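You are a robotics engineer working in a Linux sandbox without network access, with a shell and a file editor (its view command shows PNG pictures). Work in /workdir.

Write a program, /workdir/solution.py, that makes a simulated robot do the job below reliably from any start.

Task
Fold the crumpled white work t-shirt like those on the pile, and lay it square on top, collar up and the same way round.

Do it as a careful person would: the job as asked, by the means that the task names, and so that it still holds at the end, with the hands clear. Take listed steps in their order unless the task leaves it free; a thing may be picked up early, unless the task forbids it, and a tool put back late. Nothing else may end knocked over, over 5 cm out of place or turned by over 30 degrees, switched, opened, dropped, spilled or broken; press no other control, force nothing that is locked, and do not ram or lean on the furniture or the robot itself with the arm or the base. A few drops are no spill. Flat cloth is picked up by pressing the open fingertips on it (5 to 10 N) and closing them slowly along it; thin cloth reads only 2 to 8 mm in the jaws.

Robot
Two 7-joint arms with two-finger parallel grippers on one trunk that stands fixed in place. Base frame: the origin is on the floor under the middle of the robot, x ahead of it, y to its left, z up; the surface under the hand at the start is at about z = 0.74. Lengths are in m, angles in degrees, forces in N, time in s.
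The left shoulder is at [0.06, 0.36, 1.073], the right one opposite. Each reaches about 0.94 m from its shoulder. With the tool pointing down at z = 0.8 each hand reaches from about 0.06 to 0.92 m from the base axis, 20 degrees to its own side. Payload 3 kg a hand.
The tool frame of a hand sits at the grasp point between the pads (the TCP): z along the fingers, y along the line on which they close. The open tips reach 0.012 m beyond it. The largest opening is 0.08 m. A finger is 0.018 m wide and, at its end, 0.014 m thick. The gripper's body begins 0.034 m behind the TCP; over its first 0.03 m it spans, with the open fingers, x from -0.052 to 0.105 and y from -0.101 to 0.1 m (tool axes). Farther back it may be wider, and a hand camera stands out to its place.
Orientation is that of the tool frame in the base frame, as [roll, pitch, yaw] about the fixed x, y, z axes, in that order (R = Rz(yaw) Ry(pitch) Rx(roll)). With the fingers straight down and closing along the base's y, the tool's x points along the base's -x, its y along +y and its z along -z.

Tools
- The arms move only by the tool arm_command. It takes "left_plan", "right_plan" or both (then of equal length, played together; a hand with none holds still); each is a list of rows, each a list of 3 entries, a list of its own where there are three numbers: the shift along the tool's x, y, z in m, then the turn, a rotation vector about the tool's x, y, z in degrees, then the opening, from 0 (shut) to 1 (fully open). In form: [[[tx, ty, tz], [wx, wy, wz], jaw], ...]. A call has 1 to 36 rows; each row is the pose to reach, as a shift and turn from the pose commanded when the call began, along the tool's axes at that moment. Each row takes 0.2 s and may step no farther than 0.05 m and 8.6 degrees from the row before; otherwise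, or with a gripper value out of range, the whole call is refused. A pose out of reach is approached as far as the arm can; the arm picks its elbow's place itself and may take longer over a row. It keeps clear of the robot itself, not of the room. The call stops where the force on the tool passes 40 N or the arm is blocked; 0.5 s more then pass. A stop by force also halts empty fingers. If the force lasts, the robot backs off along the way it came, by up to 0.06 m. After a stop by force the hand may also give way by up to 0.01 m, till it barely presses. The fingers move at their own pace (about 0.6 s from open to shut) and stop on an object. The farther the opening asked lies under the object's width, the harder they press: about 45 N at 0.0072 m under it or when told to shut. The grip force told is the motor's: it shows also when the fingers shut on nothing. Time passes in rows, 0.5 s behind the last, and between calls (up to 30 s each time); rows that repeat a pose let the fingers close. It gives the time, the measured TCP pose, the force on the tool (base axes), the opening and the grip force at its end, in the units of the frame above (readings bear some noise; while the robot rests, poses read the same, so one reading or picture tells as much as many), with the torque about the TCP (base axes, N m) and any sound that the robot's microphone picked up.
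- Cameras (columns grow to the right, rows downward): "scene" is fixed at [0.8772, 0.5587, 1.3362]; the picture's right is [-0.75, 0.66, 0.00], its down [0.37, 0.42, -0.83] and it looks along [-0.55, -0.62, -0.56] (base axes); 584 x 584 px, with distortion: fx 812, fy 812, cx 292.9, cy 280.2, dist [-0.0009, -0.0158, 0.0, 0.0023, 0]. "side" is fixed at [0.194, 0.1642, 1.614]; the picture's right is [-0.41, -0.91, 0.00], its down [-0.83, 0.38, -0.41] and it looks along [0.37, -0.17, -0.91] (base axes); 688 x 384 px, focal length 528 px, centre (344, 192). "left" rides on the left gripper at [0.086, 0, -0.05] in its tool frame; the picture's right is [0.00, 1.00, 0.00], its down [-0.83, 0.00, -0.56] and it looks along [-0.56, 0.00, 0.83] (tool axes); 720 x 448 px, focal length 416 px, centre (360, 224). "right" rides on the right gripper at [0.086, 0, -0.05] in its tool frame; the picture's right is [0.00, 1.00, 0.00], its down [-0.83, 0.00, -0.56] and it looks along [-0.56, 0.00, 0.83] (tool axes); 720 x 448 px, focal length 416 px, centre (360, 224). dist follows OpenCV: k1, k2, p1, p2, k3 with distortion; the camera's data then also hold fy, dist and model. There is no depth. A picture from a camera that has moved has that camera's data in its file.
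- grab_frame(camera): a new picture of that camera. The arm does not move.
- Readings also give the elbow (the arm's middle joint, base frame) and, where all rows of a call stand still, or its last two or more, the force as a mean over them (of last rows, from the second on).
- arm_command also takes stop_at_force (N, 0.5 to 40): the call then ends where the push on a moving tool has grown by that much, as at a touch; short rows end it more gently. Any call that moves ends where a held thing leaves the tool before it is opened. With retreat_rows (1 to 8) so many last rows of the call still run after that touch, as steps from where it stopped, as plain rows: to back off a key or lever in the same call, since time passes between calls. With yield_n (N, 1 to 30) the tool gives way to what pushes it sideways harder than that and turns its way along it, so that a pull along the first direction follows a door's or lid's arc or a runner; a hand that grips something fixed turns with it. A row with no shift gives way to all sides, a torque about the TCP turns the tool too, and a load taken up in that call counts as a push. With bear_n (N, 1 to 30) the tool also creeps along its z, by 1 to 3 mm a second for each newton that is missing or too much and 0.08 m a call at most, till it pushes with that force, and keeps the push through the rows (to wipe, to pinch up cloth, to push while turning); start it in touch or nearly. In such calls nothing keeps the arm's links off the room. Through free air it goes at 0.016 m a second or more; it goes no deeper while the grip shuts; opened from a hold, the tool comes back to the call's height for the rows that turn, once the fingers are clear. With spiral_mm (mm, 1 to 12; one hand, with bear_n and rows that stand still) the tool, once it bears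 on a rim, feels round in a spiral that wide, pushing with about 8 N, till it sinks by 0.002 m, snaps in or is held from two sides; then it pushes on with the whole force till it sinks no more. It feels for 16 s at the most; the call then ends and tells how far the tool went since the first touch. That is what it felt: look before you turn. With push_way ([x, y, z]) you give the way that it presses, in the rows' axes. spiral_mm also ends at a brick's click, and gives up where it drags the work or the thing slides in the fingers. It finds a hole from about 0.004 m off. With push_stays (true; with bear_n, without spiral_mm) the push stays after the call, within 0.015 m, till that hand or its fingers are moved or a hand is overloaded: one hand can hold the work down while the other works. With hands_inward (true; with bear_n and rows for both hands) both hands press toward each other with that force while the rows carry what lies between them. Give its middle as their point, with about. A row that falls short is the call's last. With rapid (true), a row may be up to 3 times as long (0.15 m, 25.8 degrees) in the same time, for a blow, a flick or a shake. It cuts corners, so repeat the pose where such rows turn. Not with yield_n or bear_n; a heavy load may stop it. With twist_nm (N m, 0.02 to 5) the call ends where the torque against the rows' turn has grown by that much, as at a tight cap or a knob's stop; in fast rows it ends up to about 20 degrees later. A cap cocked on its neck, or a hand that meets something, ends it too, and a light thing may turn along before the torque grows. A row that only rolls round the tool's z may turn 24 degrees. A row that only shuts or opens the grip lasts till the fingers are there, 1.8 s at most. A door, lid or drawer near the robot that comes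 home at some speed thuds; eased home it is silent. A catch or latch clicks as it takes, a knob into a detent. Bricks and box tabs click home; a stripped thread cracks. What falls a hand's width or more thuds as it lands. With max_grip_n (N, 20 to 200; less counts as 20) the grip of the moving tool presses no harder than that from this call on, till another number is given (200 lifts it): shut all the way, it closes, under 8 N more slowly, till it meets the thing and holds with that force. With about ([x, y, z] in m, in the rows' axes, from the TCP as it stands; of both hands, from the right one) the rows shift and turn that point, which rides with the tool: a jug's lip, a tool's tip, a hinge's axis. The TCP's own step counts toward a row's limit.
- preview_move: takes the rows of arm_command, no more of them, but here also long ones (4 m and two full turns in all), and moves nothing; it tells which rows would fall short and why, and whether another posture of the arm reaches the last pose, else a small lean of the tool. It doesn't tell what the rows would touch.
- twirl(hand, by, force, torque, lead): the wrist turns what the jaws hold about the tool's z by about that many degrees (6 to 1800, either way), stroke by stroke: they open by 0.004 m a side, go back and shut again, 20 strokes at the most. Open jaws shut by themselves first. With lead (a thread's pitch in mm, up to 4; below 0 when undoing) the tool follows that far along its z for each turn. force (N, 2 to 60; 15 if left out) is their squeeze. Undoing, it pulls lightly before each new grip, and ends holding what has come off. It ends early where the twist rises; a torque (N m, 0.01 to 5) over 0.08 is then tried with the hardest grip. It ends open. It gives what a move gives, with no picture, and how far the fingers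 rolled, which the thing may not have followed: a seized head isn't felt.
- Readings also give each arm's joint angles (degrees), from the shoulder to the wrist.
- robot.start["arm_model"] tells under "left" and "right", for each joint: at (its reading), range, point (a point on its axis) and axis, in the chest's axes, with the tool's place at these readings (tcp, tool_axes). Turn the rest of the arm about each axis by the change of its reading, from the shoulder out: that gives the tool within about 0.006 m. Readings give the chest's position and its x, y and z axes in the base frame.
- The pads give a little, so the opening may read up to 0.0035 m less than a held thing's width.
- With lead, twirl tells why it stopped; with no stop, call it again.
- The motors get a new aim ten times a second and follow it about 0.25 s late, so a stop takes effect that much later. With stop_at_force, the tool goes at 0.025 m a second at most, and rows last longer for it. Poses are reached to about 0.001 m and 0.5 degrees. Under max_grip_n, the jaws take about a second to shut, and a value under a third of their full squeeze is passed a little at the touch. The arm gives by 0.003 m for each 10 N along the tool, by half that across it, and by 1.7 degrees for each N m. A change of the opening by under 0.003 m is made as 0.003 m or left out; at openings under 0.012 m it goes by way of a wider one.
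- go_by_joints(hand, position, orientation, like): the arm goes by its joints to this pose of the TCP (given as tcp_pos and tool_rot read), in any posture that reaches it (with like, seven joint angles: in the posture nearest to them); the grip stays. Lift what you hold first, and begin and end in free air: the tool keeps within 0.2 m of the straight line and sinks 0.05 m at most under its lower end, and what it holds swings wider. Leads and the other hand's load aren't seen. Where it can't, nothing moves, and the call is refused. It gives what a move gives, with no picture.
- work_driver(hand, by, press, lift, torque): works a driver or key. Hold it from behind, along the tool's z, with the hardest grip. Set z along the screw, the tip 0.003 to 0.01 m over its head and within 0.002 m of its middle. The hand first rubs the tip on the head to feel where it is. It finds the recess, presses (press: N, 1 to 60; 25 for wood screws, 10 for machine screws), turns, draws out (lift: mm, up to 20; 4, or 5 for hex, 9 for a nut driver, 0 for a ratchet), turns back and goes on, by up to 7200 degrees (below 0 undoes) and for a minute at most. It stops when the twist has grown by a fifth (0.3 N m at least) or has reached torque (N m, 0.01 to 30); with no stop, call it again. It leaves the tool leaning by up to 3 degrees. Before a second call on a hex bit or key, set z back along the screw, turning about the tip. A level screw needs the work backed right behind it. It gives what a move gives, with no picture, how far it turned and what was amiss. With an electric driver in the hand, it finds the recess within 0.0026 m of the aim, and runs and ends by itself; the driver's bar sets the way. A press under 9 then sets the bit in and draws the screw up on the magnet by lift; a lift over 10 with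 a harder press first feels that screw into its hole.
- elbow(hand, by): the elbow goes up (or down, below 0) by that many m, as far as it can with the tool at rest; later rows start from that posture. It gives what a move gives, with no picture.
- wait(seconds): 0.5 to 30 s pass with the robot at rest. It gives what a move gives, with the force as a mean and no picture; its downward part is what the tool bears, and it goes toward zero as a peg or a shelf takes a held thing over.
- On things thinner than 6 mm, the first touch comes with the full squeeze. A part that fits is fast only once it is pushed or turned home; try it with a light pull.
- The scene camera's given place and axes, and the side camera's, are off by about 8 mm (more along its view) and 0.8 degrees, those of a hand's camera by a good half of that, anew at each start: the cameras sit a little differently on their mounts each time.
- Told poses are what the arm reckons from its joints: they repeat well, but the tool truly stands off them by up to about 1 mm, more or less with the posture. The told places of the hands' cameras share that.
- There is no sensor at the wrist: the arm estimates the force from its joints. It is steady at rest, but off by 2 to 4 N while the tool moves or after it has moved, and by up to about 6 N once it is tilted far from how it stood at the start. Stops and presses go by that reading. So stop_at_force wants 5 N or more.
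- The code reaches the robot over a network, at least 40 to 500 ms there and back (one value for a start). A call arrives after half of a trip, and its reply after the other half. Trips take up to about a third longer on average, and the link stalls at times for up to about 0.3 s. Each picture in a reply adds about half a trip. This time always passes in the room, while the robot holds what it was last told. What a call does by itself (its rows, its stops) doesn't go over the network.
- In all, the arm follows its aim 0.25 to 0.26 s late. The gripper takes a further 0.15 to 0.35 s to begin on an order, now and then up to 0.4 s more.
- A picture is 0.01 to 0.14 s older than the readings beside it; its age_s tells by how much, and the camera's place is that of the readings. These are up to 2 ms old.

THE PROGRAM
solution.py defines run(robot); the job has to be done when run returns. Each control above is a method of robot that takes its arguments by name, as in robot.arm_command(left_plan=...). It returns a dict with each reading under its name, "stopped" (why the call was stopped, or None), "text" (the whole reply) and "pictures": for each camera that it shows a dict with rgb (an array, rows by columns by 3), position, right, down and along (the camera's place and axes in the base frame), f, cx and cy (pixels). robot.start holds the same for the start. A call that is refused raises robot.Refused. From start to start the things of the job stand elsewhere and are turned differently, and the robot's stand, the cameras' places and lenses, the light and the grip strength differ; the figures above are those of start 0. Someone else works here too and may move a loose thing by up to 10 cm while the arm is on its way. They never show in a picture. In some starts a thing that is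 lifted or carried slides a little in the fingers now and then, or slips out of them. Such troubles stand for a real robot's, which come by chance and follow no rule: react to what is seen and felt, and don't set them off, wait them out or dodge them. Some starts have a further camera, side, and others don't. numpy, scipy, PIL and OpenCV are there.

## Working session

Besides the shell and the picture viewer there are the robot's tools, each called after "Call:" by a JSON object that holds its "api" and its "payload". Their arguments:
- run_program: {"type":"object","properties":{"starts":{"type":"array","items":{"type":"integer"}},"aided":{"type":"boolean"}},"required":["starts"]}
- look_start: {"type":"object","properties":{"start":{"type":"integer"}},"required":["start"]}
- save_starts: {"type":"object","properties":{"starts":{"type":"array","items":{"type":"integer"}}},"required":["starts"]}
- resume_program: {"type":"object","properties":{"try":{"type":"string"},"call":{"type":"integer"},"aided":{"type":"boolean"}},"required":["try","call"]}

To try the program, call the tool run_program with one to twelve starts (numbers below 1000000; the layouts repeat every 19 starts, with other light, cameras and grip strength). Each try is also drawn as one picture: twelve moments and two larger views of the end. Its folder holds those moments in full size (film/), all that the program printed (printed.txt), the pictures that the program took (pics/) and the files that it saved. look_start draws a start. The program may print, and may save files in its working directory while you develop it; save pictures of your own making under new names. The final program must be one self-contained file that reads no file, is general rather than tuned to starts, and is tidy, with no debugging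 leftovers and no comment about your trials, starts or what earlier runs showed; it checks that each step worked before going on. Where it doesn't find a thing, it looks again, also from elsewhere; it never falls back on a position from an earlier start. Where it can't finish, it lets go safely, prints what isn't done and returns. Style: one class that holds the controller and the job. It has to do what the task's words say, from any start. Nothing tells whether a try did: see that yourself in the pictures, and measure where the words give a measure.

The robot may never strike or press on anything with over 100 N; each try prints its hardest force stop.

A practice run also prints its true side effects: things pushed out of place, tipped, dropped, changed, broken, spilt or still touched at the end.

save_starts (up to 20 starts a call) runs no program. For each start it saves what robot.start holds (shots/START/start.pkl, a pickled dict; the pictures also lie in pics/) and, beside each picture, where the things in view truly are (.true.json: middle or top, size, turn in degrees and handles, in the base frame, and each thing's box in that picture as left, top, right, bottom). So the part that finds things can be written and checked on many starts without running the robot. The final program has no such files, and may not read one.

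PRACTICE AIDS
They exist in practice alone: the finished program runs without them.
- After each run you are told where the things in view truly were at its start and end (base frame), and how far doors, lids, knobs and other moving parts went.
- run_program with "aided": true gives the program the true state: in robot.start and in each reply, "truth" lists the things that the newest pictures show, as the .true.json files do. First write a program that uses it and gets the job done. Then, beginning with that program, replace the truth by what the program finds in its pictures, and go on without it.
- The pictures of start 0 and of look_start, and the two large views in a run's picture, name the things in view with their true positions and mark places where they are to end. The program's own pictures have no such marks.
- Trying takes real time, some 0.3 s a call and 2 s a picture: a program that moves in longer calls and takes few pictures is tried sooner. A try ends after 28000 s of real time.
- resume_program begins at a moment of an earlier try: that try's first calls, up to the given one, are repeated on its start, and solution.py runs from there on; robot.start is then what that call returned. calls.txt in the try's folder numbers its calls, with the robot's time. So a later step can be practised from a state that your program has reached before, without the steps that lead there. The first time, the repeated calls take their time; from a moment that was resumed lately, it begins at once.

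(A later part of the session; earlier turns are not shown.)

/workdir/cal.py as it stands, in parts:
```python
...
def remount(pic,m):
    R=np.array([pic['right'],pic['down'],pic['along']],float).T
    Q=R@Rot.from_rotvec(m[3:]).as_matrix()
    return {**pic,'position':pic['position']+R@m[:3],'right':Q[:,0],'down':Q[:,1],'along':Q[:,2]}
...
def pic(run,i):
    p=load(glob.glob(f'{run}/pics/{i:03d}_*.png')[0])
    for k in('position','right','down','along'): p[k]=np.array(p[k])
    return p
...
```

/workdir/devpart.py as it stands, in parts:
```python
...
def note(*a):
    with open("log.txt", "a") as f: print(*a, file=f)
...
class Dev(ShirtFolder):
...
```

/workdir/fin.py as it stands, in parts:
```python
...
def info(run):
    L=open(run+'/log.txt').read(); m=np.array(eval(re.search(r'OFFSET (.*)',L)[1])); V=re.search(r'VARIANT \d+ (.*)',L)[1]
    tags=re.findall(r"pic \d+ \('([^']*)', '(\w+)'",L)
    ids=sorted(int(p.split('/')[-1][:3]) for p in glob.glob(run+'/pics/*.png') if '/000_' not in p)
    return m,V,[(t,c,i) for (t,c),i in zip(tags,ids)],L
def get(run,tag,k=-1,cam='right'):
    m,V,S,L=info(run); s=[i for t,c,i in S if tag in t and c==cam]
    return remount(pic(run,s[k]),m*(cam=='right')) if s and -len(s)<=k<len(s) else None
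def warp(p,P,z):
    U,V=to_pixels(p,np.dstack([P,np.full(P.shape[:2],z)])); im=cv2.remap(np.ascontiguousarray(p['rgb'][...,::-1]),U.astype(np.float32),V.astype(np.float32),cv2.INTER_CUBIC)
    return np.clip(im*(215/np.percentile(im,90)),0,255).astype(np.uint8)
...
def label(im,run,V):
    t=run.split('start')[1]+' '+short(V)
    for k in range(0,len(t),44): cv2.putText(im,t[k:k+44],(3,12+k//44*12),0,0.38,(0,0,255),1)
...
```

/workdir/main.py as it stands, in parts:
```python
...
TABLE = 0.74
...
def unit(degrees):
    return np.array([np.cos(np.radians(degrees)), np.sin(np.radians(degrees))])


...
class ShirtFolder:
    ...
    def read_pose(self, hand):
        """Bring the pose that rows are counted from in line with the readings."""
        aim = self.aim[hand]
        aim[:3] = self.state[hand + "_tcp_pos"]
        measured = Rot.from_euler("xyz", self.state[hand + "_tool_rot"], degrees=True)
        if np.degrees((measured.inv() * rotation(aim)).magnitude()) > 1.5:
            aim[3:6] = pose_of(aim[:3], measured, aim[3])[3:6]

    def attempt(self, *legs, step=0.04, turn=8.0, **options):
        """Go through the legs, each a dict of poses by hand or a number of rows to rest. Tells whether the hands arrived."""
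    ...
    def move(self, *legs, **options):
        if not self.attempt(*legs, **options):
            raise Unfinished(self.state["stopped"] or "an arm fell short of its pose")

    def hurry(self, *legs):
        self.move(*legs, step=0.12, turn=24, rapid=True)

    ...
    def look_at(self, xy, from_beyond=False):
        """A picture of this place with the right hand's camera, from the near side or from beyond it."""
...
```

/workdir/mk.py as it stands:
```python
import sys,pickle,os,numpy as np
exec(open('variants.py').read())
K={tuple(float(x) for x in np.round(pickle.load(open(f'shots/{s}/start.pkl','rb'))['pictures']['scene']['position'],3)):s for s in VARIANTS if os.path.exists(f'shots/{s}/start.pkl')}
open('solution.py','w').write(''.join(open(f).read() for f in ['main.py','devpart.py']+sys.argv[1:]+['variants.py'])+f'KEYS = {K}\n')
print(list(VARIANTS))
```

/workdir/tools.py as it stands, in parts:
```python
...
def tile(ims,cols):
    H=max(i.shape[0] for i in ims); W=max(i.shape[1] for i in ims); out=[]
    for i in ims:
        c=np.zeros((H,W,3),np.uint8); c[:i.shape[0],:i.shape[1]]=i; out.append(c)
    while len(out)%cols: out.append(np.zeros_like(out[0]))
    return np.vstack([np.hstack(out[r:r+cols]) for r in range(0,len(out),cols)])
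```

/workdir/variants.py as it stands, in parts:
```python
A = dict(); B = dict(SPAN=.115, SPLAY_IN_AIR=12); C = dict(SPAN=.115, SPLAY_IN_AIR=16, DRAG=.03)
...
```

Call:
{"api": "run_program", "payload": {"starts": [3,9,5,6,1,12,0,2,4,7,11,13]}}

```text
start 3: the program ran to its end; ended at 104 s after 42 calls; force stops 1, the hardest at 40 N; side effects: shirt pile was pushed out of place; picture: runs/018_start3/film.png
truly, at the start (base frame, m): white work t-shirt middle [0.567, -0.074, 0.752], its own corners (two of the hem, then the upper outer ends) [[0.334, 0.163, 0.742], [0.31, -0.261, 0.742], [0.669, -0.391, 0.757], [0.717, 0.173, 0.741]], the middle of its top edge [0.719, -0.096, 0.745], 55% lying open; folded white t-shirt middle [0.469, -0.594, 0.769], turned -89.0 degrees; folded white t-shirt middle [0.486, -0.589, 0.749], turned -91.0 degrees
truly, at the end (base frame, m): white work t-shirt middle [0.448, -0.465, 0.794], its own corners (two of the hem, then the upper outer ends) [[0.569, -0.379, 0.788], [0.54, -0.508, 0.788], [0.554, -0.461, 0.787], [0.523, -0.374, 0.803]], the middle of its top edge [0.637, -0.466, 0.784], 30% lying open; folded white t-shirt middle [0.483, -0.446, 0.749], turned -89.0 degrees; folded white t-shirt middle [0.468, -0.455, 0.769], turned -88.0 degrees
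on the tool passed its limit at 40 N (the readings are from after the stop); the commanded pose is now the measured one

start 9: the program ran to its end; ended at 72 s after 36 calls; force stops 0; side effects: none; picture: runs/018_start9/film.png
truly, at the start (base frame, m): white work t-shirt middle [0.695, 0.155, 0.752], its own corners (two of the hem, then the upper outer ends) [[0.432, 0.358, 0.742], [0.467, -0.065, 0.742], [0.841, -0.145, 0.757], [0.81, 0.421, 0.741]], the middle of its top edge [0.849, 0.154, 0.745], 55% lying open; folded white t-shirt middle [0.569, -0.394, 0.769], turned -89.0 degrees; folded white t-shirt middle [0.586, -0.389, 0.749], turned -91.0 degrees
truly, at the end (base frame, m): white work t-shirt middle [0.679, 0.035, 0.749], its own corners (two of the hem, then the upper outer ends) [[0.447, 0.371, 0.742], [0.459, -0.065, 0.742], [0.613, -0.249, 0.741], [0.925, 0.187, 0.746]], the middle of its top edge [0.837, -0.152, 0.742], 60% lying open
   raise Unfinished("the shirt's shoulder is out of reach")
<run_path>.Unfinished: the shirt's shoulder is out of reach

start 5: the program ran to its end; ended at 102 s after 42 calls; force stops 1, the hardest at 40 N; side effects: none; picture: runs/018_start5/film.png
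truly, at the start (base frame, m): white work t-shirt middle [0.554, 0.088, 0.752], its own corners (two of the hem, then the upper outer ends) [[0.28, 0.275, 0.742], [0.34, -0.145, 0.742], [0.718, -0.202, 0.757], [0.653, 0.361, 0.741]], the middle of its top edge [0.707, 0.097, 0.745], 55% lying open; folded white t-shirt middle [0.469, -0.444, 0.769], turned -89.0 degrees; folded white t-shirt middle [0.486, -0.439, 0.749], turned -91.0 degrees
truly, at the end (base frame, m): white work t-shirt middle [0.443, -0.422, 0.794], its own corners (two of the hem, then the upper outer ends) [[0.538, -0.397, 0.785], [0.547, -0.48, 0.794], [0.566, -0.397, 0.78], [0.524, -0.415, 0.786]], the middle of its top edge [0.651, -0.41, 0.781], 30% lying open; folded white t-shirt middle [0.482, -0.411, 0.749], turned -89.0 degrees; folded white t-shirt middle [0.467, -0.413, 0.769], turned -88.0 degrees
on the tool passed its limit at 40 N (the readings are from after the stop); the commanded pose is now the measured one

start 6: the program ran to its end; ended at 79 s after 33 calls; force stops 0; side effects: none; picture: runs/018_start6/film.png
truly, at the start (base frame, m): white work t-shirt middle [0.545, 0.146, 0.752], its own corners (two of the hem, then the upper outer ends) [[0.339, 0.406, 0.742], [0.271, -0.013, 0.742], [0.615, -0.18, 0.757], [0.721, 0.377, 0.741]], the middle of its top edge [0.694, 0.109, 0.745], 55% lying open; folded white t-shirt middle [0.419, -0.394, 0.769], turned -89.0 degrees; folded white t-shirt middle [0.436, -0.389, 0.749], turned -91.0 degrees
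truly, at the end (base frame, m): white work t-shirt middle [0.391, -0.407, 0.794], its own corners (two of the hem, then the upper outer ends) [[0.513, -0.355, 0.782], [0.474, -0.43, 0.793], [0.494, -0.384, 0.78], [0.453, -0.33, 0.799]], the middle of its top edge [0.594, -0.406, 0.781], 31% lying open

start 1: the program ran to its end; ended at 81 s after 36 calls; force stops 0; side effects: shirt pile was pushed out of place; work shirt is still touched; picture: runs/018_start1/film.png
truly, at the start (base frame, m): white work t-shirt middle [0.666, 0.024, 0.752], its own corners (two of the hem, then the upper outer ends) [[0.43, 0.258, 0.742], [0.412, -0.166, 0.742], [0.774, -0.291, 0.757], [0.813, 0.274, 0.741]], the middle of its top edge [0.819, 0.005, 0.745], 55% lying open; folded white t-shirt middle [0.569, -0.494, 0.769], turned -89.0 degrees; folded white t-shirt middle [0.586, -0.489, 0.749], turned -91.0 degrees
truly, at the end (base frame, m): white work t-shirt middle [0.741, -0.297, 1.028], its own corners (two of the hem, then the upper outer ends) [[0.717, -0.246, 0.863], [0.728, -0.323, 0.908], [0.755, -0.28, 0.902], [0.727, -0.28, 0.944]], the middle of its top edge [0.77, -0.281, 0.85], 9% lying open; folded white t-shirt middle [0.567, -0.308, 0.769], turned -88.0 degrees
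finished(self.state["stopped"] or "an arm fell short of its pose")
<run_path>.Unfinished: an arm fell short of its pose

start 12: the program ran to its end; ended at 91 s after 35 calls; force stops 0; side effects: shirt pile was pushed out of place; work shirt is still touched; picture: runs/018_start12/film.png
truly, at the start (base frame, m): white work t-shirt middle [0.514, 0.0, 0.752], its own corners (two of the hem, then the upper outer ends) [[0.236, 0.183, 0.742], [0.303, -0.236, 0.742], [0.682, -0.288, 0.757], [0.609, 0.274, 0.741]], the middle of its top edge [0.667, 0.011, 0.745], 55% lying open; folded white t-shirt middle [0.419, -0.544, 0.769], turned -89.0 degrees; folded white t-shirt middle [0.436, -0.539, 0.749], turned -91.0 degrees
truly, at the end (base frame, m): white work t-shirt middle [0.589, -0.398, 0.99], its own corners (two of the hem, then the upper outer ends) [[0.556, -0.32, 0.857], [0.574, -0.474, 0.916], [0.6, -0.395, 0.844], [0.58, -0.348, 0.886]], the middle of its top edge [0.625, -0.371, 0.802], 8% lying open; folded white t-shirt middle [0.416, -0.408, 0.769], turned -88.0 degrees; folded white t-shirt middle [0.431, -0.407, 0.749], turned -89.0 degrees
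finished(self.state["stopped"] or "an arm fell short of its pose")
<run_path>.Unfinished: an arm fell short of its pose

start 0: the program ran to its end; ended at 85 s after 29 calls; force stops 0; side effects: work shirt is still touched; picture: runs/018_start0/film.png
truly, at the start (base frame, m): white work t-shirt middle [0.578, 0.126, 0.752], its own corners (two of the hem, then the upper outer ends) [[0.347, 0.364, 0.742], [0.322, -0.059, 0.742], [0.681, -0.191, 0.757], [0.73, 0.374, 0.741]], the middle of its top edge [0.73, 0.104, 0.745], 55% lying open; folded white t-shirt middle [0.469, -0.394, 0.769], turned -89.0 degrees; folded white t-shirt middle [0.486, -0.389, 0.749], turned -91.0 degrees
truly, at the end (base frame, m): white work t-shirt middle [0.603, -0.397, 0.947], its own corners (two of the hem, then the upper outer ends) [[0.593, -0.333, 0.786], [0.586, -0.447, 0.813], [0.609, -0.375, 0.821], [0.595, -0.335, 0.857]], the middle of its top edge [0.625, -0.404, 0.781], 8% lying open; folded white t-shirt middle [0.469, -0.394, 0.769], turned -89.0 degrees; folded white t-shirt middle [0.486, -0.389, 0.749], turned -91.0 degrees
finished(self.state["stopped"] or "an arm fell short of its pose")
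<run_path>.Unfinished: an arm fell short of its pose

start 2: the program ran to its end; ended at 84 s after 34 calls; force stops 0; side effects: shirt pile was pushed out of place; work shirt is still touched; picture: runs/018_start2/film.png
truly, at the start (base frame, m): white work t-shirt middle [0.604, 0.107, 0.752], its own corners (two of the hem, then the upper outer ends) [[0.34, 0.309, 0.742], [0.377, -0.114, 0.742], [0.75, -0.192, 0.757], [0.718, 0.373, 0.741]], the middle of its top edge [0.758, 0.107, 0.745], 55% lying open; folded white t-shirt middle [0.519, -0.444, 0.769], turned -89.0 degrees; folded white t-shirt middle [0.536, -0.439, 0.749], turned -91.0 degrees
truly, at the end (base frame, m): white work t-shirt middle [0.688, -0.339, 1.033], its own corners (two of the hem, then the upper outer ends) [[0.661, -0.306, 0.878], [0.66, -0.375, 0.895], [0.702, -0.289, 0.921], [0.677, -0.305, 0.953]], the middle of its top edge [0.712, -0.336, 0.858], 7% lying open; folded white t-shirt middle [0.516, -0.348, 0.769], turned -88.0 degrees
finished(self.state["stopped"] or "an arm fell short of its pose")
<run_path>.Unfinished: an arm fell short of its pose

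start 4: the program ran to its end; ended at 100 s after 42 calls; force stops 1, the hardest at 40 N; side effects: shirt pile was pushed out of place; picture: runs/018_start4/film.png
truly, at the start (base frame, m): white work t-shirt middle [0.546, -0.019, 0.752], its own corners (two of the hem, then the upper outer ends) [[0.286, 0.188, 0.742], [0.315, -0.236, 0.742], [0.687, -0.32, 0.757], [0.664, 0.246, 0.741]], the middle of its top edge [0.699, -0.022, 0.745], 55% lying open; folded white t-shirt middle [0.469, -0.544, 0.769], turned -89.0 degrees; folded white t-shirt middle [0.486, -0.539, 0.749], turned -91.0 degrees
truly, at the end (base frame, m): white work t-shirt middle [0.448, -0.442, 0.794], its own corners (two of the hem, then the upper outer ends) [[0.565, -0.409, 0.786], [0.56, -0.469, 0.793], [0.568, -0.392, 0.792], [0.529, -0.402, 0.794]], the middle of its top edge [0.631, -0.427, 0.781], 28% lying open; folded white t-shirt middle [0.482, -0.426, 0.749], turned -89.0 degrees; folded white t-shirt middle [0.466, -0.433, 0.769], turned -89.0 degrees
on the tool passed its limit at 40 N (the readings are from after the stop); the commanded pose is now the measured one

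start 7: the program ran to its end; ended at 109 s after 42 calls; force stops 1, the hardest at 40 N; side effects: shirt pile was pushed out of place; picture: runs/018_start7/film.png
truly, at the start (base frame, m): white work t-shirt middle [0.649, 0.069, 0.752], its own corners (two of the hem, then the upper outer ends) [[0.398, 0.289, 0.742], [0.407, -0.136, 0.742], [0.776, -0.239, 0.757], [0.78, 0.328, 0.741]], the middle of its top edge [0.802, 0.059, 0.746], 55% lying open; folded white t-shirt middle [0.569, -0.444, 0.769], turned -89.0 degrees; folded white t-shirt middle [0.586, -0.439, 0.749], turned -91.0 degrees
truly, at the end (base frame, m): white work t-shirt middle [0.551, -0.392, 0.793], its own corners (two of the hem, then the upper outer ends) [[0.677, -0.329, 0.792], [0.668, -0.425, 0.794], [0.671, -0.362, 0.788], [0.608, -0.311, 0.8]], the middle of its top edge [0.74, -0.392, 0.781], 28% lying open; folded white t-shirt middle [0.583, -0.366, 0.749], turned -89.0 degrees; folded white t-shirt middle [0.569, -0.377, 0.769], turned -88.0 degrees
on the tool passed its limit at 40 N (the readings are from after the stop); the commanded pose is now the measured one

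start 11: the program ran to its end; ended at 107 s after 42 calls; force stops 1, the hardest at 40 N; side effects: none; picture: runs/018_start11/film.png
truly, at the start (base frame, m): white work t-shirt middle [0.535, 0.09, 0.752], its own corners (two of the hem, then the upper outer ends) [[0.256, 0.272, 0.742], [0.325, -0.147, 0.742], [0.704, -0.197, 0.757], [0.628, 0.365, 0.741]], the middle of its top edge [0.688, 0.103, 0.746], 55% lying open; folded white t-shirt middle [0.419, -0.444, 0.769], turned -89.0 degrees; folded white t-shirt middle [0.436, -0.439, 0.749], turned -91.0 degrees
truly, at the end (base frame, m): white work t-shirt middle [0.395, -0.446, 0.795], its own corners (two of the hem, then the upper outer ends) [[0.509, -0.419, 0.79], [0.508, -0.465, 0.785], [0.516, -0.396, 0.791], [0.454, -0.426, 0.785]], the middle of its top edge [0.579, -0.445, 0.781], 28% lying open; folded white t-shirt middle [0.433, -0.433, 0.749], turned -90.0 degrees; folded white t-shirt middle [0.418, -0.437, 0.769], turned -88.0 degrees
on the tool passed its limit at 40 N (the readings are from after the stop); the commanded pose is now the measured one

start 13: the program ran to its end; ended at 110 s after 42 calls; force stops 1, the hardest at 40 N; side effects: shirt pile was pushed out of place; picture: runs/018_start13/film.png
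truly, at the start (base frame, m): white work t-shirt middle [0.577, 0.044, 0.752], its own corners (two of the hem, then the upper outer ends) [[0.359, 0.296, 0.742], [0.309, -0.125, 0.742], [0.659, -0.278, 0.757], [0.742, 0.282, 0.741]], the middle of its top edge [0.727, 0.013, 0.746], 55% lying open
truly, at the end (base frame, m): white work t-shirt middle [0.447, -0.44, 0.794], its own corners (two of the hem, then the upper outer ends) [[0.564, -0.354, 0.783], [0.542, -0.477, 0.785], [0.58, -0.405, 0.78], [0.504, -0.445, 0.784]], the middle of its top edge [0.639, -0.398, 0.781], 29% lying open; folded white t-shirt middle [0.483, -0.421, 0.749], turned -89.0 degrees; folded white t-shirt middle [0.468, -0.425, 0.769], turned -88.0 degrees
on the tool passed its limit at 40 N (the readings are from after the stop); the commanded pose is now the measured one
```

```bash
cd /workdir; for s in 3 5; do echo == $s; tail -32 runs/018_start$s/log.txt | cut -c1-330; done; for s in 1 12 0 2; do echo == $s; grep FAIL runs/018_start$s/log.txt | cut -c1-330;  done; grep -c MOVED runs/018*/log.txt
```

```text
== 3
[49.8] slide_pile<bring_pile_near   | l [0.4993, 0.6207, 1.1894] F=[-0.7, 0.7, 0.4] w=0.0797 g=0.0 q=[-44, -10, 12, 112, 2, 78, -92] | r [0.476, -0.778, 0.8401] F=[-0.4, 1.5, 0.1] w=0.0799 g=0.0 q=[-16, 31, -30, 118, 25, 38, 28]
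[51.3] slide_pile<bring_pile_near   | l [0.4992, 0.6208, 1.1894] F=[-0.7, 0.2, 0.3] w=0.0797 g=0.0 q=[-44, -10, 12, 112, 2, 78, -92] | r [0.477, -0.7771, 0.7614] F=[-0.5, -0.2, -0.2] w=0.0799 g=0.0 q=[-20, 41, -24, 115, 31, 31, 24]
[55.4] slide_pile<bring_pile_near   | l [0.4991, 0.6209, 1.1893] F=[-0.6, -0.3, 0.5] w=0.0797 g=0.1 q=[-44, -10, 12, 112, 2, 78, -92] | r [0.4753, -0.5414, 0.7626] F=[-1.3, -1.3, 0.3] w=0.0799 g=0.2 q=[2, 26, -20, 142, 35, 16, 40]
[58.0] slide_pile<bring_pile_near   | l [0.4989, 0.6209, 1.1894] F=[-0.5, -0.1, 0.0] w=0.0797 g=0.0 q=[-44, -10, 12, 112, 2, 78, -92] | r [0.4767, -0.5814, 0.9392] F=[-1.3, 0.4, -0.2] w=0.0799 g=0.1 q=[14, -1, -42, 142, -2, 39, 63]
[60.3] look_at<bring_pile_near   | l [0.5011, 0.617, 1.1902] F=[-0.2, -0.5, 0.2] w=0.0797 g=0.0 q=[-44, -10, 12, 112, 2, 78, -92] | r [0.4122, -0.3924, 1.3414] F=[-0.8, 0.9, 0.5] w=0.0799 g=0.0 q=[32, -19, -28, 93, -7, 125, 5]
   pic 8 ('look_at<bring_pile_near', 'right', np.float64(60.3))
   AT [0.4638, -0.3901] 0.5
PILE [0.4603, -0.3913] 2.4 0.362 0.278
[63.3] pinch<grip_across   | l [0.6554, 0.1898, 0.8946] F=[-1.8, -0.9, -0.1] w=0.0797 g=0.1 q=[-15, 42, 35, 89, -12, 77, -146] | r [0.5331, 0.1646, 0.8937] F=[-1.0, -0.4, 0.7] w=0.0799 g=0.0 q=[59, 34, -11, 105, -22, 25, 57]
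   pic 9 ('has_moved<pinch', 'left', np.float64(63.3))
   AT [0.4603, -0.3913] 2.4
   pic 10 ('has_moved<pinch', 'right', np.float64(63.3))
   AT [0.4603, -0.3913] 2.4
[65.5] pinch<grip_across   | l [0.6551, 0.1887, 0.7639] F=[-0.2, 0.1, 0.3] w=0.0797 g=0.2 q=[-11, 55, 30, 88, -17, 66, -146] | r [0.5332, 0.1638, 0.7637] F=[-2.1, -0.1, -0.1] w=0.0799 g=0.0 q=[60, 49, -14, 100, -23, 14, 63]
[75.2] pinch<grip_across   | l [0.6526, 0.1886, 0.7594] F=[0.1, -0.2, 7.4] w=0.007 g=15.5 q=[-11, 55, 30, 89, -17, 64, -146] | r [0.5366, 0.1652, 0.7593] F=[-0.8, -1.3, 7.0] w=0.0067 g=13.3 q=[60, 50, -13, 99, -23, 14, 62]
[78.5] lay_on_pile<do_job   | l [0.655, 0.1893, 1.1862] F=[-0.9, -0.5, -1.2] w=0.0067 g=14.6 q=[-10, 36, 39, 54, -8, 116, -144] | r [0.5317, 0.1627, 1.1856] F=[-0.6, -0.2, -1.6] w=0.0065 g=13.7 q=[57, 15, -7, 88, -15, 59, 45]
[85.7] lay_on_pile<do_job   | l [0.6133, -0.3208, 1.1837] F=[-0.6, 0.9, -0.4] w=0.0065 g=13.8 q=[49, 49, 14, 45, -53, 53, -20] | r [0.6174, -0.4482, 1.1844] F=[-1.5, 0.7, -2.2] w=0.0062 g=12.7 q=[41, -26, -48, 138, 21, 16, -129]
[90.8] lay_on_pile<do_job   | l [0.3076, -0.3343, 0.813] F=[0.9, 0.4, 1.3] w=0.0065 g=13.8 q=[44, 51, 27, 96, -34, 17, 1] | r [0.3134, -0.4619, 0.8118] F=[0.0, 0.1, 2.6] w=0.006 g=11.5 q=[31, 4, -57, 162, 30, 41, -144]
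[92.8] let_go<lay_on_pile   | l [0.327, -0.3341, 0.9018] F=[0.4, 0.8, 0.1] w=0.0324 g=0.0 q=[38, 43, 34, 97, -29, 25, -4] | r [0.3334, -0.4617, 0.9018] F=[-0.7, -0.2, -1.3] w=0.0322 g=0.1 q=[22, -22, -54, 161, -2, 55, -114]
[94.3] lay_on_pile<do_job   | l [0.4501, -0.0502, 1.0401] F=[0.4, 1.5, 0.3] w=0.0324 g=0.1 q=[0, 7, 48, 117, -6, 58, -39] | r [0.4498, -0.4415, 1.0401] F=[-0.5, 0.8, -0.9] w=0.0322 g=0.1 q=[13, -26, -24, 148, -13, 57, -62]
[96.9] look_at<do_job   | l [0.4995, 0.6203, 1.1906] F=[-0.7, -0.2, -0.1] w=0.0799 g=0.1 q=[-32, -9, 1, 112, 0, 78, -91] | r [0.4101, -0.3927, 1.3405] F=[-0.3, 1.7, -0.1] w=0.0799 g=0.0 q=[5, -17, -7, 94, -3, 124, -3]
   pic 11 ('look_at<do_job', 'right', np.float64(96.9))
   AT [0.4603, -0.3913] 2.4
[99.2] slide_pile<put_pile_back   | l [0.4991, 0.62, 1.1912] F=[-1.3, 0.2, 1.0] w=0.0799 g=0.0 q=[-32, -9, 1, 112, 0, 78, -91] | r [0.4623, -0.2106, 0.8413] F=[-2.4, 2.0, 0.6] w=0.0799 g=0.1 q=[23, 13, 5, 140, -39, 48, -32]
[101.3] slide_pile<put_pile_back   | l [0.4996, 0.6201, 1.1905] F=[-0.8, 0.5, 0.5] w=0.0799 g=0.1 q=[-32, -9, 1, 112, 0, 78, -91] | r [0.4636, -0.2106, 0.7598] F=[-2.2, 1.6, 2.2] w=0.0799 g=0.1 q=[26, 26, 0, 136, -45, 40, -25]
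[103.7] slide_pile<put_pile_back FAIL stopped in row 9 (right hand): the force on the tool passed its limit  | l [0.4997, 0.6201, 1.1905] F=[-0.9, 0.2, 0.3] w=0.0799 g=0.1 q=[-32, -9, 1, 112, 0, 78, -91] | r [0.4678, -0.3011, 0.7677] F=[-2.0, 1.6, 0.0] w=0.0799 g=0.1 q=[20, 22, -6, 142, -52, 35, -29]
), 1, step=0.015)
    ~~~~~~~~~^^^^^^^^^^^^^^^^^^^^^^^^^^^^^^^^^^^^^^^^^^^^^^^^^^^^^^^^^^^^^^^^^
  File "solution.py", line 319, in move
    raise Unfinished(self.state["stopped"] or "an arm fell short of its pose")
<run_path>.Unfinished: stopped in row 9 (right hand): the force on the tool passed its limit at 40 N (the readings are from after the stop); the commanded pose is now the measured one

== 5
[51.7] slide_pile<bring_pile_near   | l [0.5001, 0.6202, 1.1903] F=[-0.6, -0.8, -1.5] w=0.08 g=0.0 q=[-25, -9, -5, 111, -1, 78, -90] | r [0.4778, -0.625, 0.8388] F=[-0.8, -1.8, 1.1] w=0.0799 g=0.0 q=[-23, 16, -9, 138, 6, 26, 53]
[53.3] slide_pile<bring_pile_near   | l [0.4998, 0.6204, 1.1903] F=[-0.6, -0.5, -1.2] w=0.08 g=0.1 q=[-25, -9, -5, 111, -1, 78, -90] | r [0.4779, -0.6265, 0.7622] F=[0.5, -0.9, 0.5] w=0.0799 g=0.1 q=[-25, 28, -6, 136, 10, 17, 49]
[55.3] slide_pile<bring_pile_near   | l [0.5, 0.6204, 1.1903] F=[-0.3, -0.9, -0.8] w=0.08 g=0.1 q=[-25, -9, -5, 111, -1, 78, -90] | r [0.4771, -0.5423, 0.7627] F=[-0.3, -1.2, -0.6] w=0.0799 g=0.1 q=[-16, 24, -6, 143, 12, 13, 57]
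[57.9] slide_pile<bring_pile_near   | l [0.5001, 0.6203, 1.1903] F=[0.4, -0.3, 0.2] w=0.08 g=0.0 q=[-25, -9, -5, 111, -1, 78, -90] | r [0.4788, -0.583, 0.9389] F=[0.5, -1.8, 1.3] w=0.0799 g=0.0 q=[-14, -1, -14, 141, 0, 40, 61]
[60.3] look_at<bring_pile_near   | l [0.5005, 0.6198, 1.1903] F=[0.8, 0.6, -0.4] w=0.08 g=0.0 q=[-25, -9, -5, 111, -1, 78, -90] | r [0.4142, -0.3944, 1.3422] F=[0.8, -1.5, -0.8] w=0.0799 g=0.1 q=[3, -16, -6, 93, -3, 124, -4]
   pic 8 ('look_at<bring_pile_near', 'right', np.float64(60.3))
   AT [0.4666, -0.3908] 0.2
PILE [0.4647, -0.3926] 2.5 0.361 0.276
[62.6] pinch<grip_across   | l [0.6506, 0.1923, 0.895] F=[-0.7, -2.7, -0.1] w=0.08 g=0.0 q=[-4, 38, 20, 90, -2, 76, -153] | r [0.5275, 0.1745, 0.8994] F=[-0.5, -0.2, 1.1] w=0.0799 g=0.0 q=[36, 35, 16, 101, -45, 33, 72]
   pic 9 ('has_moved<pinch', 'left', np.float64(62.6))
   AT [0.4647, -0.3926] 2.5
   pic 10 ('has_moved<pinch', 'right', np.float64(62.6))
   AT [0.4647, -0.3926] 2.5
[65.1] pinch<grip_across   | l [0.6511, 0.1961, 0.763] F=[-0.1, -0.1, 0.7] w=0.08 g=0.1 q=[-2, 51, 18, 89, -5, 64, -153] | r [0.5287, 0.1712, 0.7624] F=[-0.1, -2.1, -0.6] w=0.08 g=0.0 q=[42, 50, 7, 96, -54, 23, 83]
[74.1] pinch<grip_across   | l [0.6492, 0.1951, 0.7586] F=[-0.8, 0.1, 8.1] w=0.0079 g=31.2 q=[-2, 51, 19, 90, -6, 62, -153] | r [0.532, 0.1716, 0.7591] F=[-0.8, -1.8, 7.1] w=0.0062 g=21.2 q=[42, 50, 6, 95, -54, 22, 83]
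[78.1] lay_on_pile<do_job   | l [0.6513, 0.1954, 1.1865] F=[-1.4, -0.9, -2.0] w=0.0074 g=29.0 q=[-4, 32, 25, 57, -1, 115, -148] | r [0.5264, 0.1688, 1.1853] F=[2.0, -0.9, 0.1] w=0.0061 g=19.3 q=[33, 16, 22, 87, -25, 61, 52]
[84.6] lay_on_pile<do_job   | l [0.6182, -0.3225, 1.184] F=[2.2, -0.7, -0.9] w=0.0067 g=26.3 q=[52, 50, 6, 44, -48, 50, -20] | r [0.6238, -0.4499, 1.18] F=[0.5, -0.2, -0.7] w=0.0053 g=42.5 q=[10, -16, -19, 134, 57, 23, -155]
[89.7] lay_on_pile<do_job   | l [0.3118, -0.3354, 0.8138] F=[1.7, 0.3, 1.3] w=0.0065 g=25.2 q=[49, 50, 22, 97, -22, 15, -7] | r [0.3188, -0.4616, 0.813] F=[1.0, -0.4, 1.8] w=0.005 g=42.1 q=[-5, 3, -21, 162, 26, 41, -140]
[91.7] let_go<lay_on_pile   | l [0.3328, -0.3352, 0.9017] F=[-0.6, -0.6, -1.3] w=0.0314 g=0.2 q=[43, 42, 28, 97, -18, 24, -11] | r [0.3379, -0.4623, 0.902] F=[0.7, -0.7, -0.5] w=0.032 g=0.2 q=[-7, -13, -21, 160, 12, 56, -127]
[93.0] lay_on_pile<do_job   | l [0.4492, -0.0502, 1.0403] F=[-0.4, -1.4, 0.1] w=0.0314 g=0.1 q=[12, 5, 35, 118, -3, 58, -41] | r [0.4511, -0.4436, 1.0411] F=[-0.1, -2.3, -0.5] w=0.032 g=0.0 q=[-11, -24, -2, 148, 0, 56, -72]
[95.7] look_at<do_job   | l [0.499, 0.6204, 1.1906] F=[0.0, 0.9, -1.0] w=0.0794 g=0.1 q=[-17, -10, -13, 112, -2, 78, -89] | r [0.4132, -0.3948, 1.3397] F=[-0.9, -0.9, 0.4] w=0.08 g=0.0 q=[-20, -16, 12, 93, 0, 124, -9]
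   pic 11 ('look_at<do_job', 'right', np.float64(95.7))
   AT [0.4647, -0.3926] 2.5
[98.3] slide_pile<put_pile_back   | l [0.4992, 0.6206, 1.1905] F=[-0.2, 0.3, -1.2] w=0.0794 g=0.0 q=[-17, -10, -13, 112, -2, 78, -89] | r [0.467, -0.2092, 0.8412] F=[-0.4, -3.0, 1.1] w=0.08 g=0.0 q=[1, 15, 27, 139, -45, 51, -29]
[99.7] slide_pile<put_pile_back   | l [0.4991, 0.6205, 1.1907] F=[0.1, 0.0, -0.8] w=0.0794 g=0.1 q=[-17, -10, -13, 112, -2, 78, -89] | r [0.4674, -0.2125, 0.7622] F=[-0.8, -2.9, 1.3] w=0.08 g=0.1 q=[4, 28, 21, 135, -56, 47, -19]
[101.5] slide_pile<put_pile_back FAIL stopped in row 6 (right hand): the force on the tool passed its limit  | l [0.4994, 0.6204, 1.1905] F=[0.8, -0.6, -0.5] w=0.0794 g=0.1 q=[-17, -10, -13, 112, -2, 78, -89] | r [0.469, -0.2608, 0.7638] F=[1.6, -2.0, 0.6] w=0.08 g=0.1 q=[0, 26, 19, 138, -59, 44, -21]
), 1, step=0.015)
    ~~~~~~~~~^^^^^^^^^^^^^^^^^^^^^^^^^^^^^^^^^^^^^^^^^^^^^^^^^^^^^^^^^^^^^^^^^
  File "solution.py", line 319, in move
    raise Unfinished(self.state["stopped"] or "an arm fell short of its pose")
<run_path>.Unfinished: stopped in row 6 (right hand): the force on the tool passed its limit at 40 N (the readings are from after the stop); the commanded pose is now the measured one

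== 1
[81.5] lay_on_pile<do_job FAIL  | l [0.7032, -0.2315, 1.1852] F=[1.0, -8.0, 2.6] w=0.0062 g=14.2 q=[31, 46, 28, 54, -61, 47, -22] | r [0.7202, -0.3607, 1.1835] F=[-1.2, 7.5, -1.3] w=0.0062 g=15.3 q=[17, 0, -14, 119, 64, 13, -153]
== 12
[90.6] lay_on_pile<do_job FAIL  | l [0.5702, -0.3388, 1.1554] F=[0.1, 0.5, -0.1] w=0.0061 g=19.3 q=[68, 48, -18, 50, -23, 50, -24] | r [0.574, -0.4629, 1.1451] F=[-0.7, 3.5, 0.0] w=0.0074 g=16.8 q=[22, -25, -34, 144, 28, 21, -134]
== 0
[84.8] lay_on_pile<do_job FAIL  | l [0.5819, -0.3352, 1.098] F=[-0.1, -0.6, -0.9] w=0.0068 g=22.5 q=[46, 54, 23, 46, -47, 58, -21] | r [0.589, -0.4528, 1.1051] F=[-1.0, -1.0, -1.2] w=0.0051 g=45.0 q=[-43, -17, 30, 139, 59, 33, -151]
== 2
[83.8] lay_on_pile<do_job FAIL  | l [0.6591, -0.2674, 1.1855] F=[0.3, -7.7, -2.8] w=0.007 g=13.8 q=[38, 45, 23, 53, -57, 50, -20] | r [0.6713, -0.3975, 1.1835] F=[-0.5, 7.7, -0.2] w=0.006 g=19.5 q=[22, -9, -23, 128, 55, 15, -150]
runs/018_start0/log.txt:0
runs/018_start1/log.txt:0
runs/018_start11/log.txt:0
runs/018_start12/log.txt:0
runs/018_start13/log.txt:0
runs/018_start2/log.txt:0
runs/018_start3/log.txt:0
runs/018_start4/log.txt:0
runs/018_start5/log.txt:0
runs/018_start6/log.txt:0
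runs/018_start7/log.txt:0
runs/018_start9/log.txt:0
```

View /workdir/runs/018_start3/film.png

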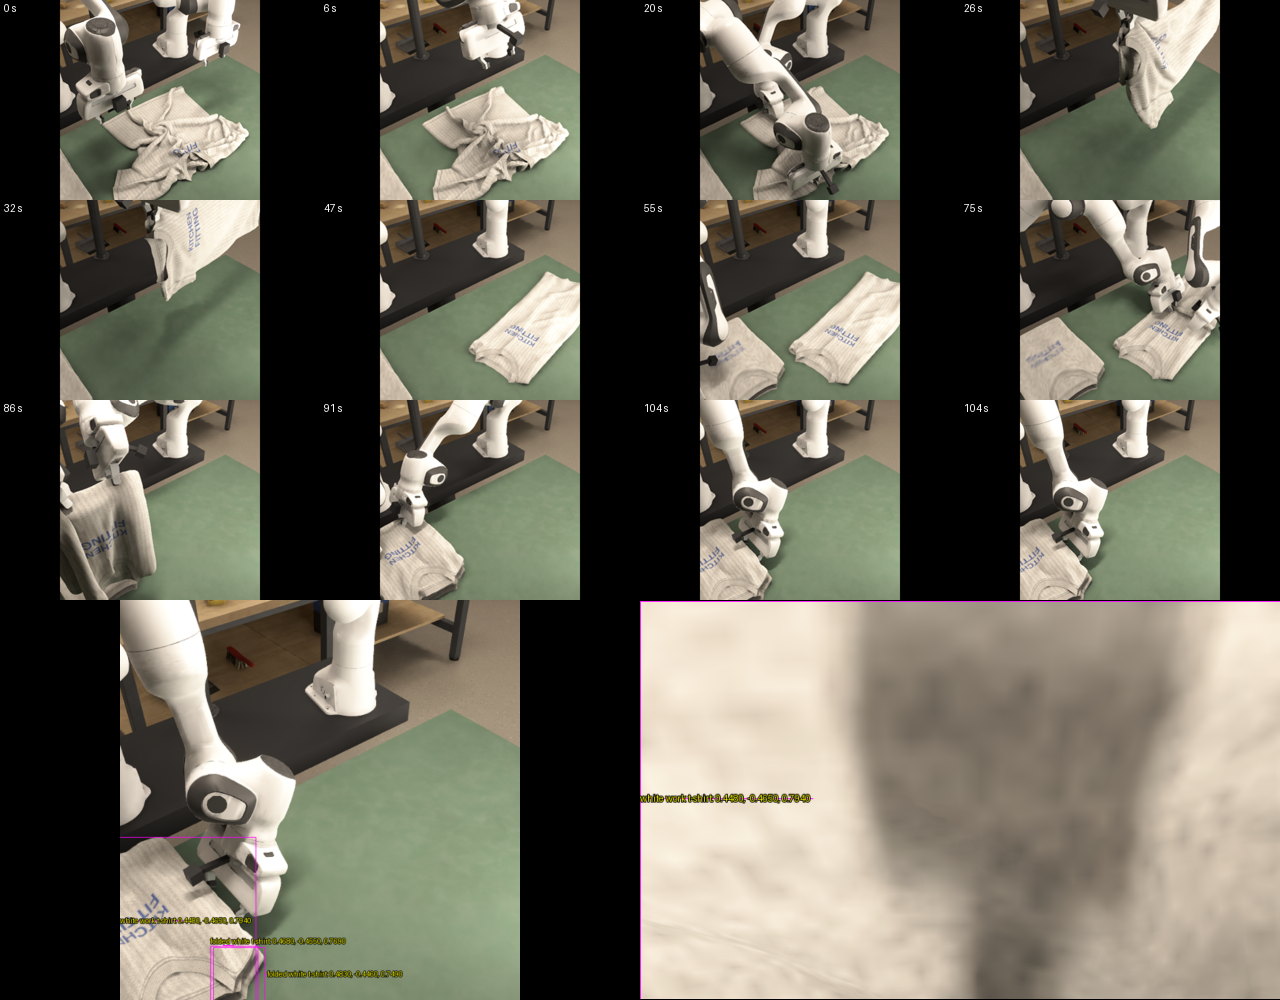

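```bash
cd /workdir; cat > fin2.py <<'E'
import sys,glob,re,numpy as np,cv2,tools
from fin import *
def shots(run):
    m,V,S,L=info(run); A=[]; 
    lines=L.split('\n')
    for k,l in enumerate(lines):
        if l.startswith('   pic'):
            a=re.match(r'   AT (\[.*?\]) (\S+)',lines[k+1]); A.append((np.array(eval(a[1])),float(a[2])) if a else None)
    return m,V,[(t,c,i,a) for (t,c,i),a in zip(S,A)],L
def view(run,i,m,at,res=0.00115):
    p=remount(pic(run,i),m); c,h=at; u=np.array([np.cos(np.radians(h)),np.sin(np.radians(h))]); v=np.array([-u[1],u[0]])
    a,b=np.meshgrid(np.arange(0.235,-0.225,-res),np.arange(0.19,-0.19,-res),indexing='ij'); im=warp(p,c+a[...,None]*u+b[...,None]*v,0.79)
    cv2.rectangle(im,(int((0.19-0.14)/res),int((0.235-0.183)/res)),(int((0.19+0.14)/res),int((0.235+0.183)/res)),(0,255,255),1); return im
if __name__=='__main__':
    rn,tag,ks=sys.argv[1:4]; ims=[]
    for run in [f'runs/{rn}_start{s}' for s in sys.argv[4:]] or sorted(glob.glob(f'runs/{rn}_*'),key=lambda r:int(r.split('start')[1])):
        m,V,S,L=shots(run); S=[s for s in S if re.search(tag,s[0]) and s[1]=='right']
        for k in eval(f'[{ks}]'):
            if -len(S)<=k<len(S): im=view(run,S[k][2],m,S[k][3],float(__import__('os').environ.get('RES',0.00115))); label(im,run,V); ims.append(im)
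    cv2.imwrite('v/o.jpg',tools.tile(ims,int(__import__('os').environ.get('COLS',4))),[1,88])
E
python fin2.py 018 'look_at<do_job' 0; ls runs/018_start3/film runs/018_start3; tail -5 runs/018_start3/calls.txt | cut -c1-600; for s in 4 7 11 13; do grep FAIL runs/018_start$s/log.txt | cut -c1-330;  done
```

```text
runs/018_start3:
calls.txt
film
film.png
log.txt
pics
printed.txt
solution.py

runs/018_start3/film:
00_0s.png
01_6s.png
02_20s.png
03_26s.png
04_32s.png
05_47s.png
06_55s.png
07_75s.png
08_86s.png
09_91s.png
10_104s.png
11_104s.png
38 96.9 s arm_command
39 97.0 s grab_frame
40 99.2 s arm_command
41 101.3 s arm_command
42 103.7 s arm_command
[100.5] slide_pile<put_pile_back FAIL stopped in row 8 (right hand): the force on the tool passed its limit  | l [0.5019, 0.6208, 1.1902] F=[0.5, 0.4, 0.6] w=0.0801 g=0.1 q=[-36, -9, 5, 111, 1, 78, -91] | r [0.4715, -0.2802, 0.7673] F=[0.0, 1.4, 3.2] w=0.0801 g=0.0 q=[22, 23, -5, 141, -49, 36, -29]
[109.2] slide_pile<put_pile_back FAIL stopped in row 11 (right hand): the force on the tool passed its limit | l [0.4959, 0.6195, 1.1928] F=[-0.5, 0.2, 0.5] w=0.0802 g=0.1 q=[-48, -11, 16, 112, 3, 78, -93] | r [0.5701, -0.2229, 0.7688] F=[0.0, 0.8, 0.5] w=0.0798 g=0.1 q=[5, 35, 17, 118, -52, 52, -31]
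[106.6] slide_pile<put_pile_back FAIL stopped in row 6 (right hand): the force on the tool passed its limit  | l [0.4994, 0.6201, 1.1895] F=[0.8, 0.5, -0.2] w=0.08 g=0.0 q=[-22, -10, -8, 112, -1, 78, -89] | r [0.4208, -0.2846, 0.7649] F=[1.3, 0.4, -0.4] w=0.0795 g=0.1 q=[1, 21, 16, 147, -61, 40, -18]
[109.5] slide_pile<put_pile_back FAIL stopped in row 8 (right hand): the force on the tool passed its limit  | l [0.5, 0.6193, 1.19] F=[-1.9, 0.0, 0.1] w=0.0797 g=0.0 q=[-37, -10, 6, 112, 1, 77, -91] | r [0.4681, -0.2732, 0.765] F=[2.2, 0.1, -1.5] w=0.0797 g=0.1 q=[8, 24, 10, 140, -56, 41, -24]
```

View /workdir/v/o.jpg

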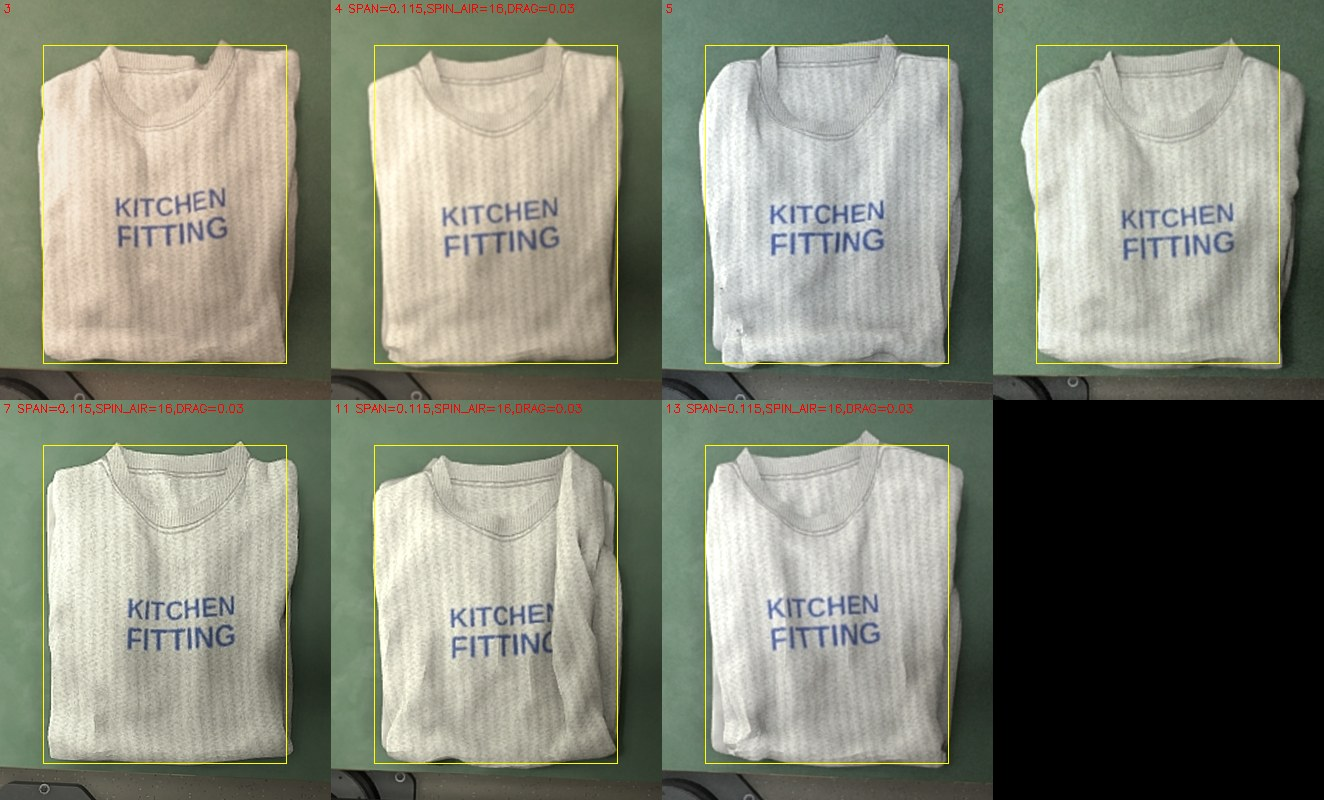

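```bash
cd /workdir; python - <<'E'
import cv2,glob,tools
ims=[]
for s in (3,5,7,13):
    f=sorted(glob.glob(f'runs/018_start{s}/film/*.png'))[-1]; im=cv2.imread(f); print(im.shape); ims.append(im)
cv2.imwrite('v/o.jpg',tools.tile(ims,2),[1,88])
E
```

```text
(400, 640, 3)
(400, 640, 3)
(400, 640, 3)
(400, 640, 3)
```

View /workdir/v/o.jpg

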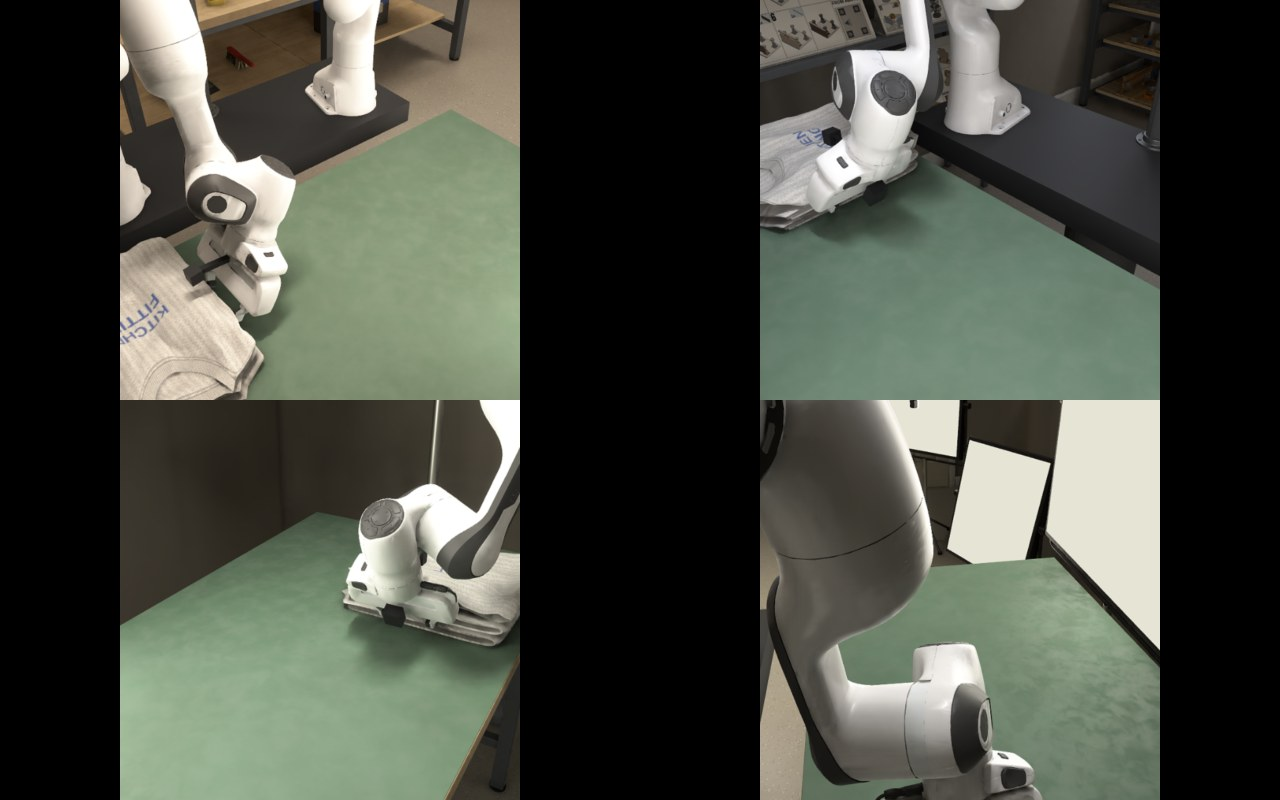

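```bash
cd /workdir; grep -E "OFFSET|PILE" runs/018_start3/log.txt; cat > exp019.py <<'E'

def run(robot):
    d = Dev(robot)
    d.offset = np.array(OFFS); d.pile = SimpleNamespace(centre=np.array([0.4603, -0.3913]), heading=2.4, length=0.362, width=0.278)
    note("OFFSET", d.offset.tolist()); note("VARIANT 3", dict(LEAN=LEAN, H=H))
    d.aim["left"][3] = -60; d.read_pose("left")
    pile, way, distance = d.pile, -1, 0.2
    push = way * unit(pile.heading + 90)
    touch = pile.centre + 0.01 * unit(pile.heading) - (pile.width / 2 + 0.011) * push
    def fingers(travel, height):
        return {"right": np.array([*(touch + travel * push), TABLE + height, pile.heading - 90 * way, *(LEAN * push), 1])}
    d.hurry(fingers(-0.03, 0.25), fingers(-0.03, 0.1))
    d.move(fingers(-0.03, H), step=0.025)
    d.move(fingers(-0.03, H), 1)
    t = 0
    for t in (0.0, 0.03, 0.06, 0.2):
        if not d.attempt(fingers(t, H), step=0.015): break
    d.attempt(fingers(t - 0.06, H), fingers(t - 0.06, 0.2))
    pile.centre = pile.centre + distance * push
    d.look_at(pile.centre)
E
cat > variants.py <<E
VARIANTS = {}
LEAN, H = 30, 0.017
OFFS = $(grep OFFSET runs/018_start3/log.txt | cut -d' ' -f2-)
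E
python mk.py exp019.py
```

```text
PILE [0.466, -0.5948] -0.3 0.365 0.287
OFFSET [-0.00171, -0.00263, 0.00163, 0.00329, -0.00407, -3e-05]
PILE [0.4655, -0.5951] 0.5 0.364 0.282
PILE [0.4603, -0.3913] 2.4 0.362 0.278
[]
```

Call:
{"api": "resume_program", "payload": {"try": "018_start3", "call": 38}}

```text
start 3: the program ran to its end; ended at 112 s after 10 calls; force stops 1, the hardest at 40 N; side effects: none; picture: runs/019_start3/film.png
truly, at the start (base frame, m): white work t-shirt middle [0.567, -0.074, 0.752], its own corners (two of the hem, then the upper outer ends) [[0.334, 0.163, 0.742], [0.31, -0.261, 0.742], [0.669, -0.391, 0.757], [0.717, 0.173, 0.741]], the middle of its top edge [0.719, -0.096, 0.745], 55% lying open; folded white t-shirt middle [0.469, -0.594, 0.769], turned -89.0 degrees; folded white t-shirt middle [0.486, -0.589, 0.749], turned -91.0 degrees
truly, at the end (base frame, m): white work t-shirt middle [0.454, -0.553, 0.794], its own corners (two of the hem, then the upper outer ends) [[0.573, -0.464, 0.788], [0.548, -0.593, 0.788], [0.56, -0.547, 0.788], [0.527, -0.46, 0.803]], the middle of its top edge [0.643, -0.549, 0.783], 30% lying open
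```

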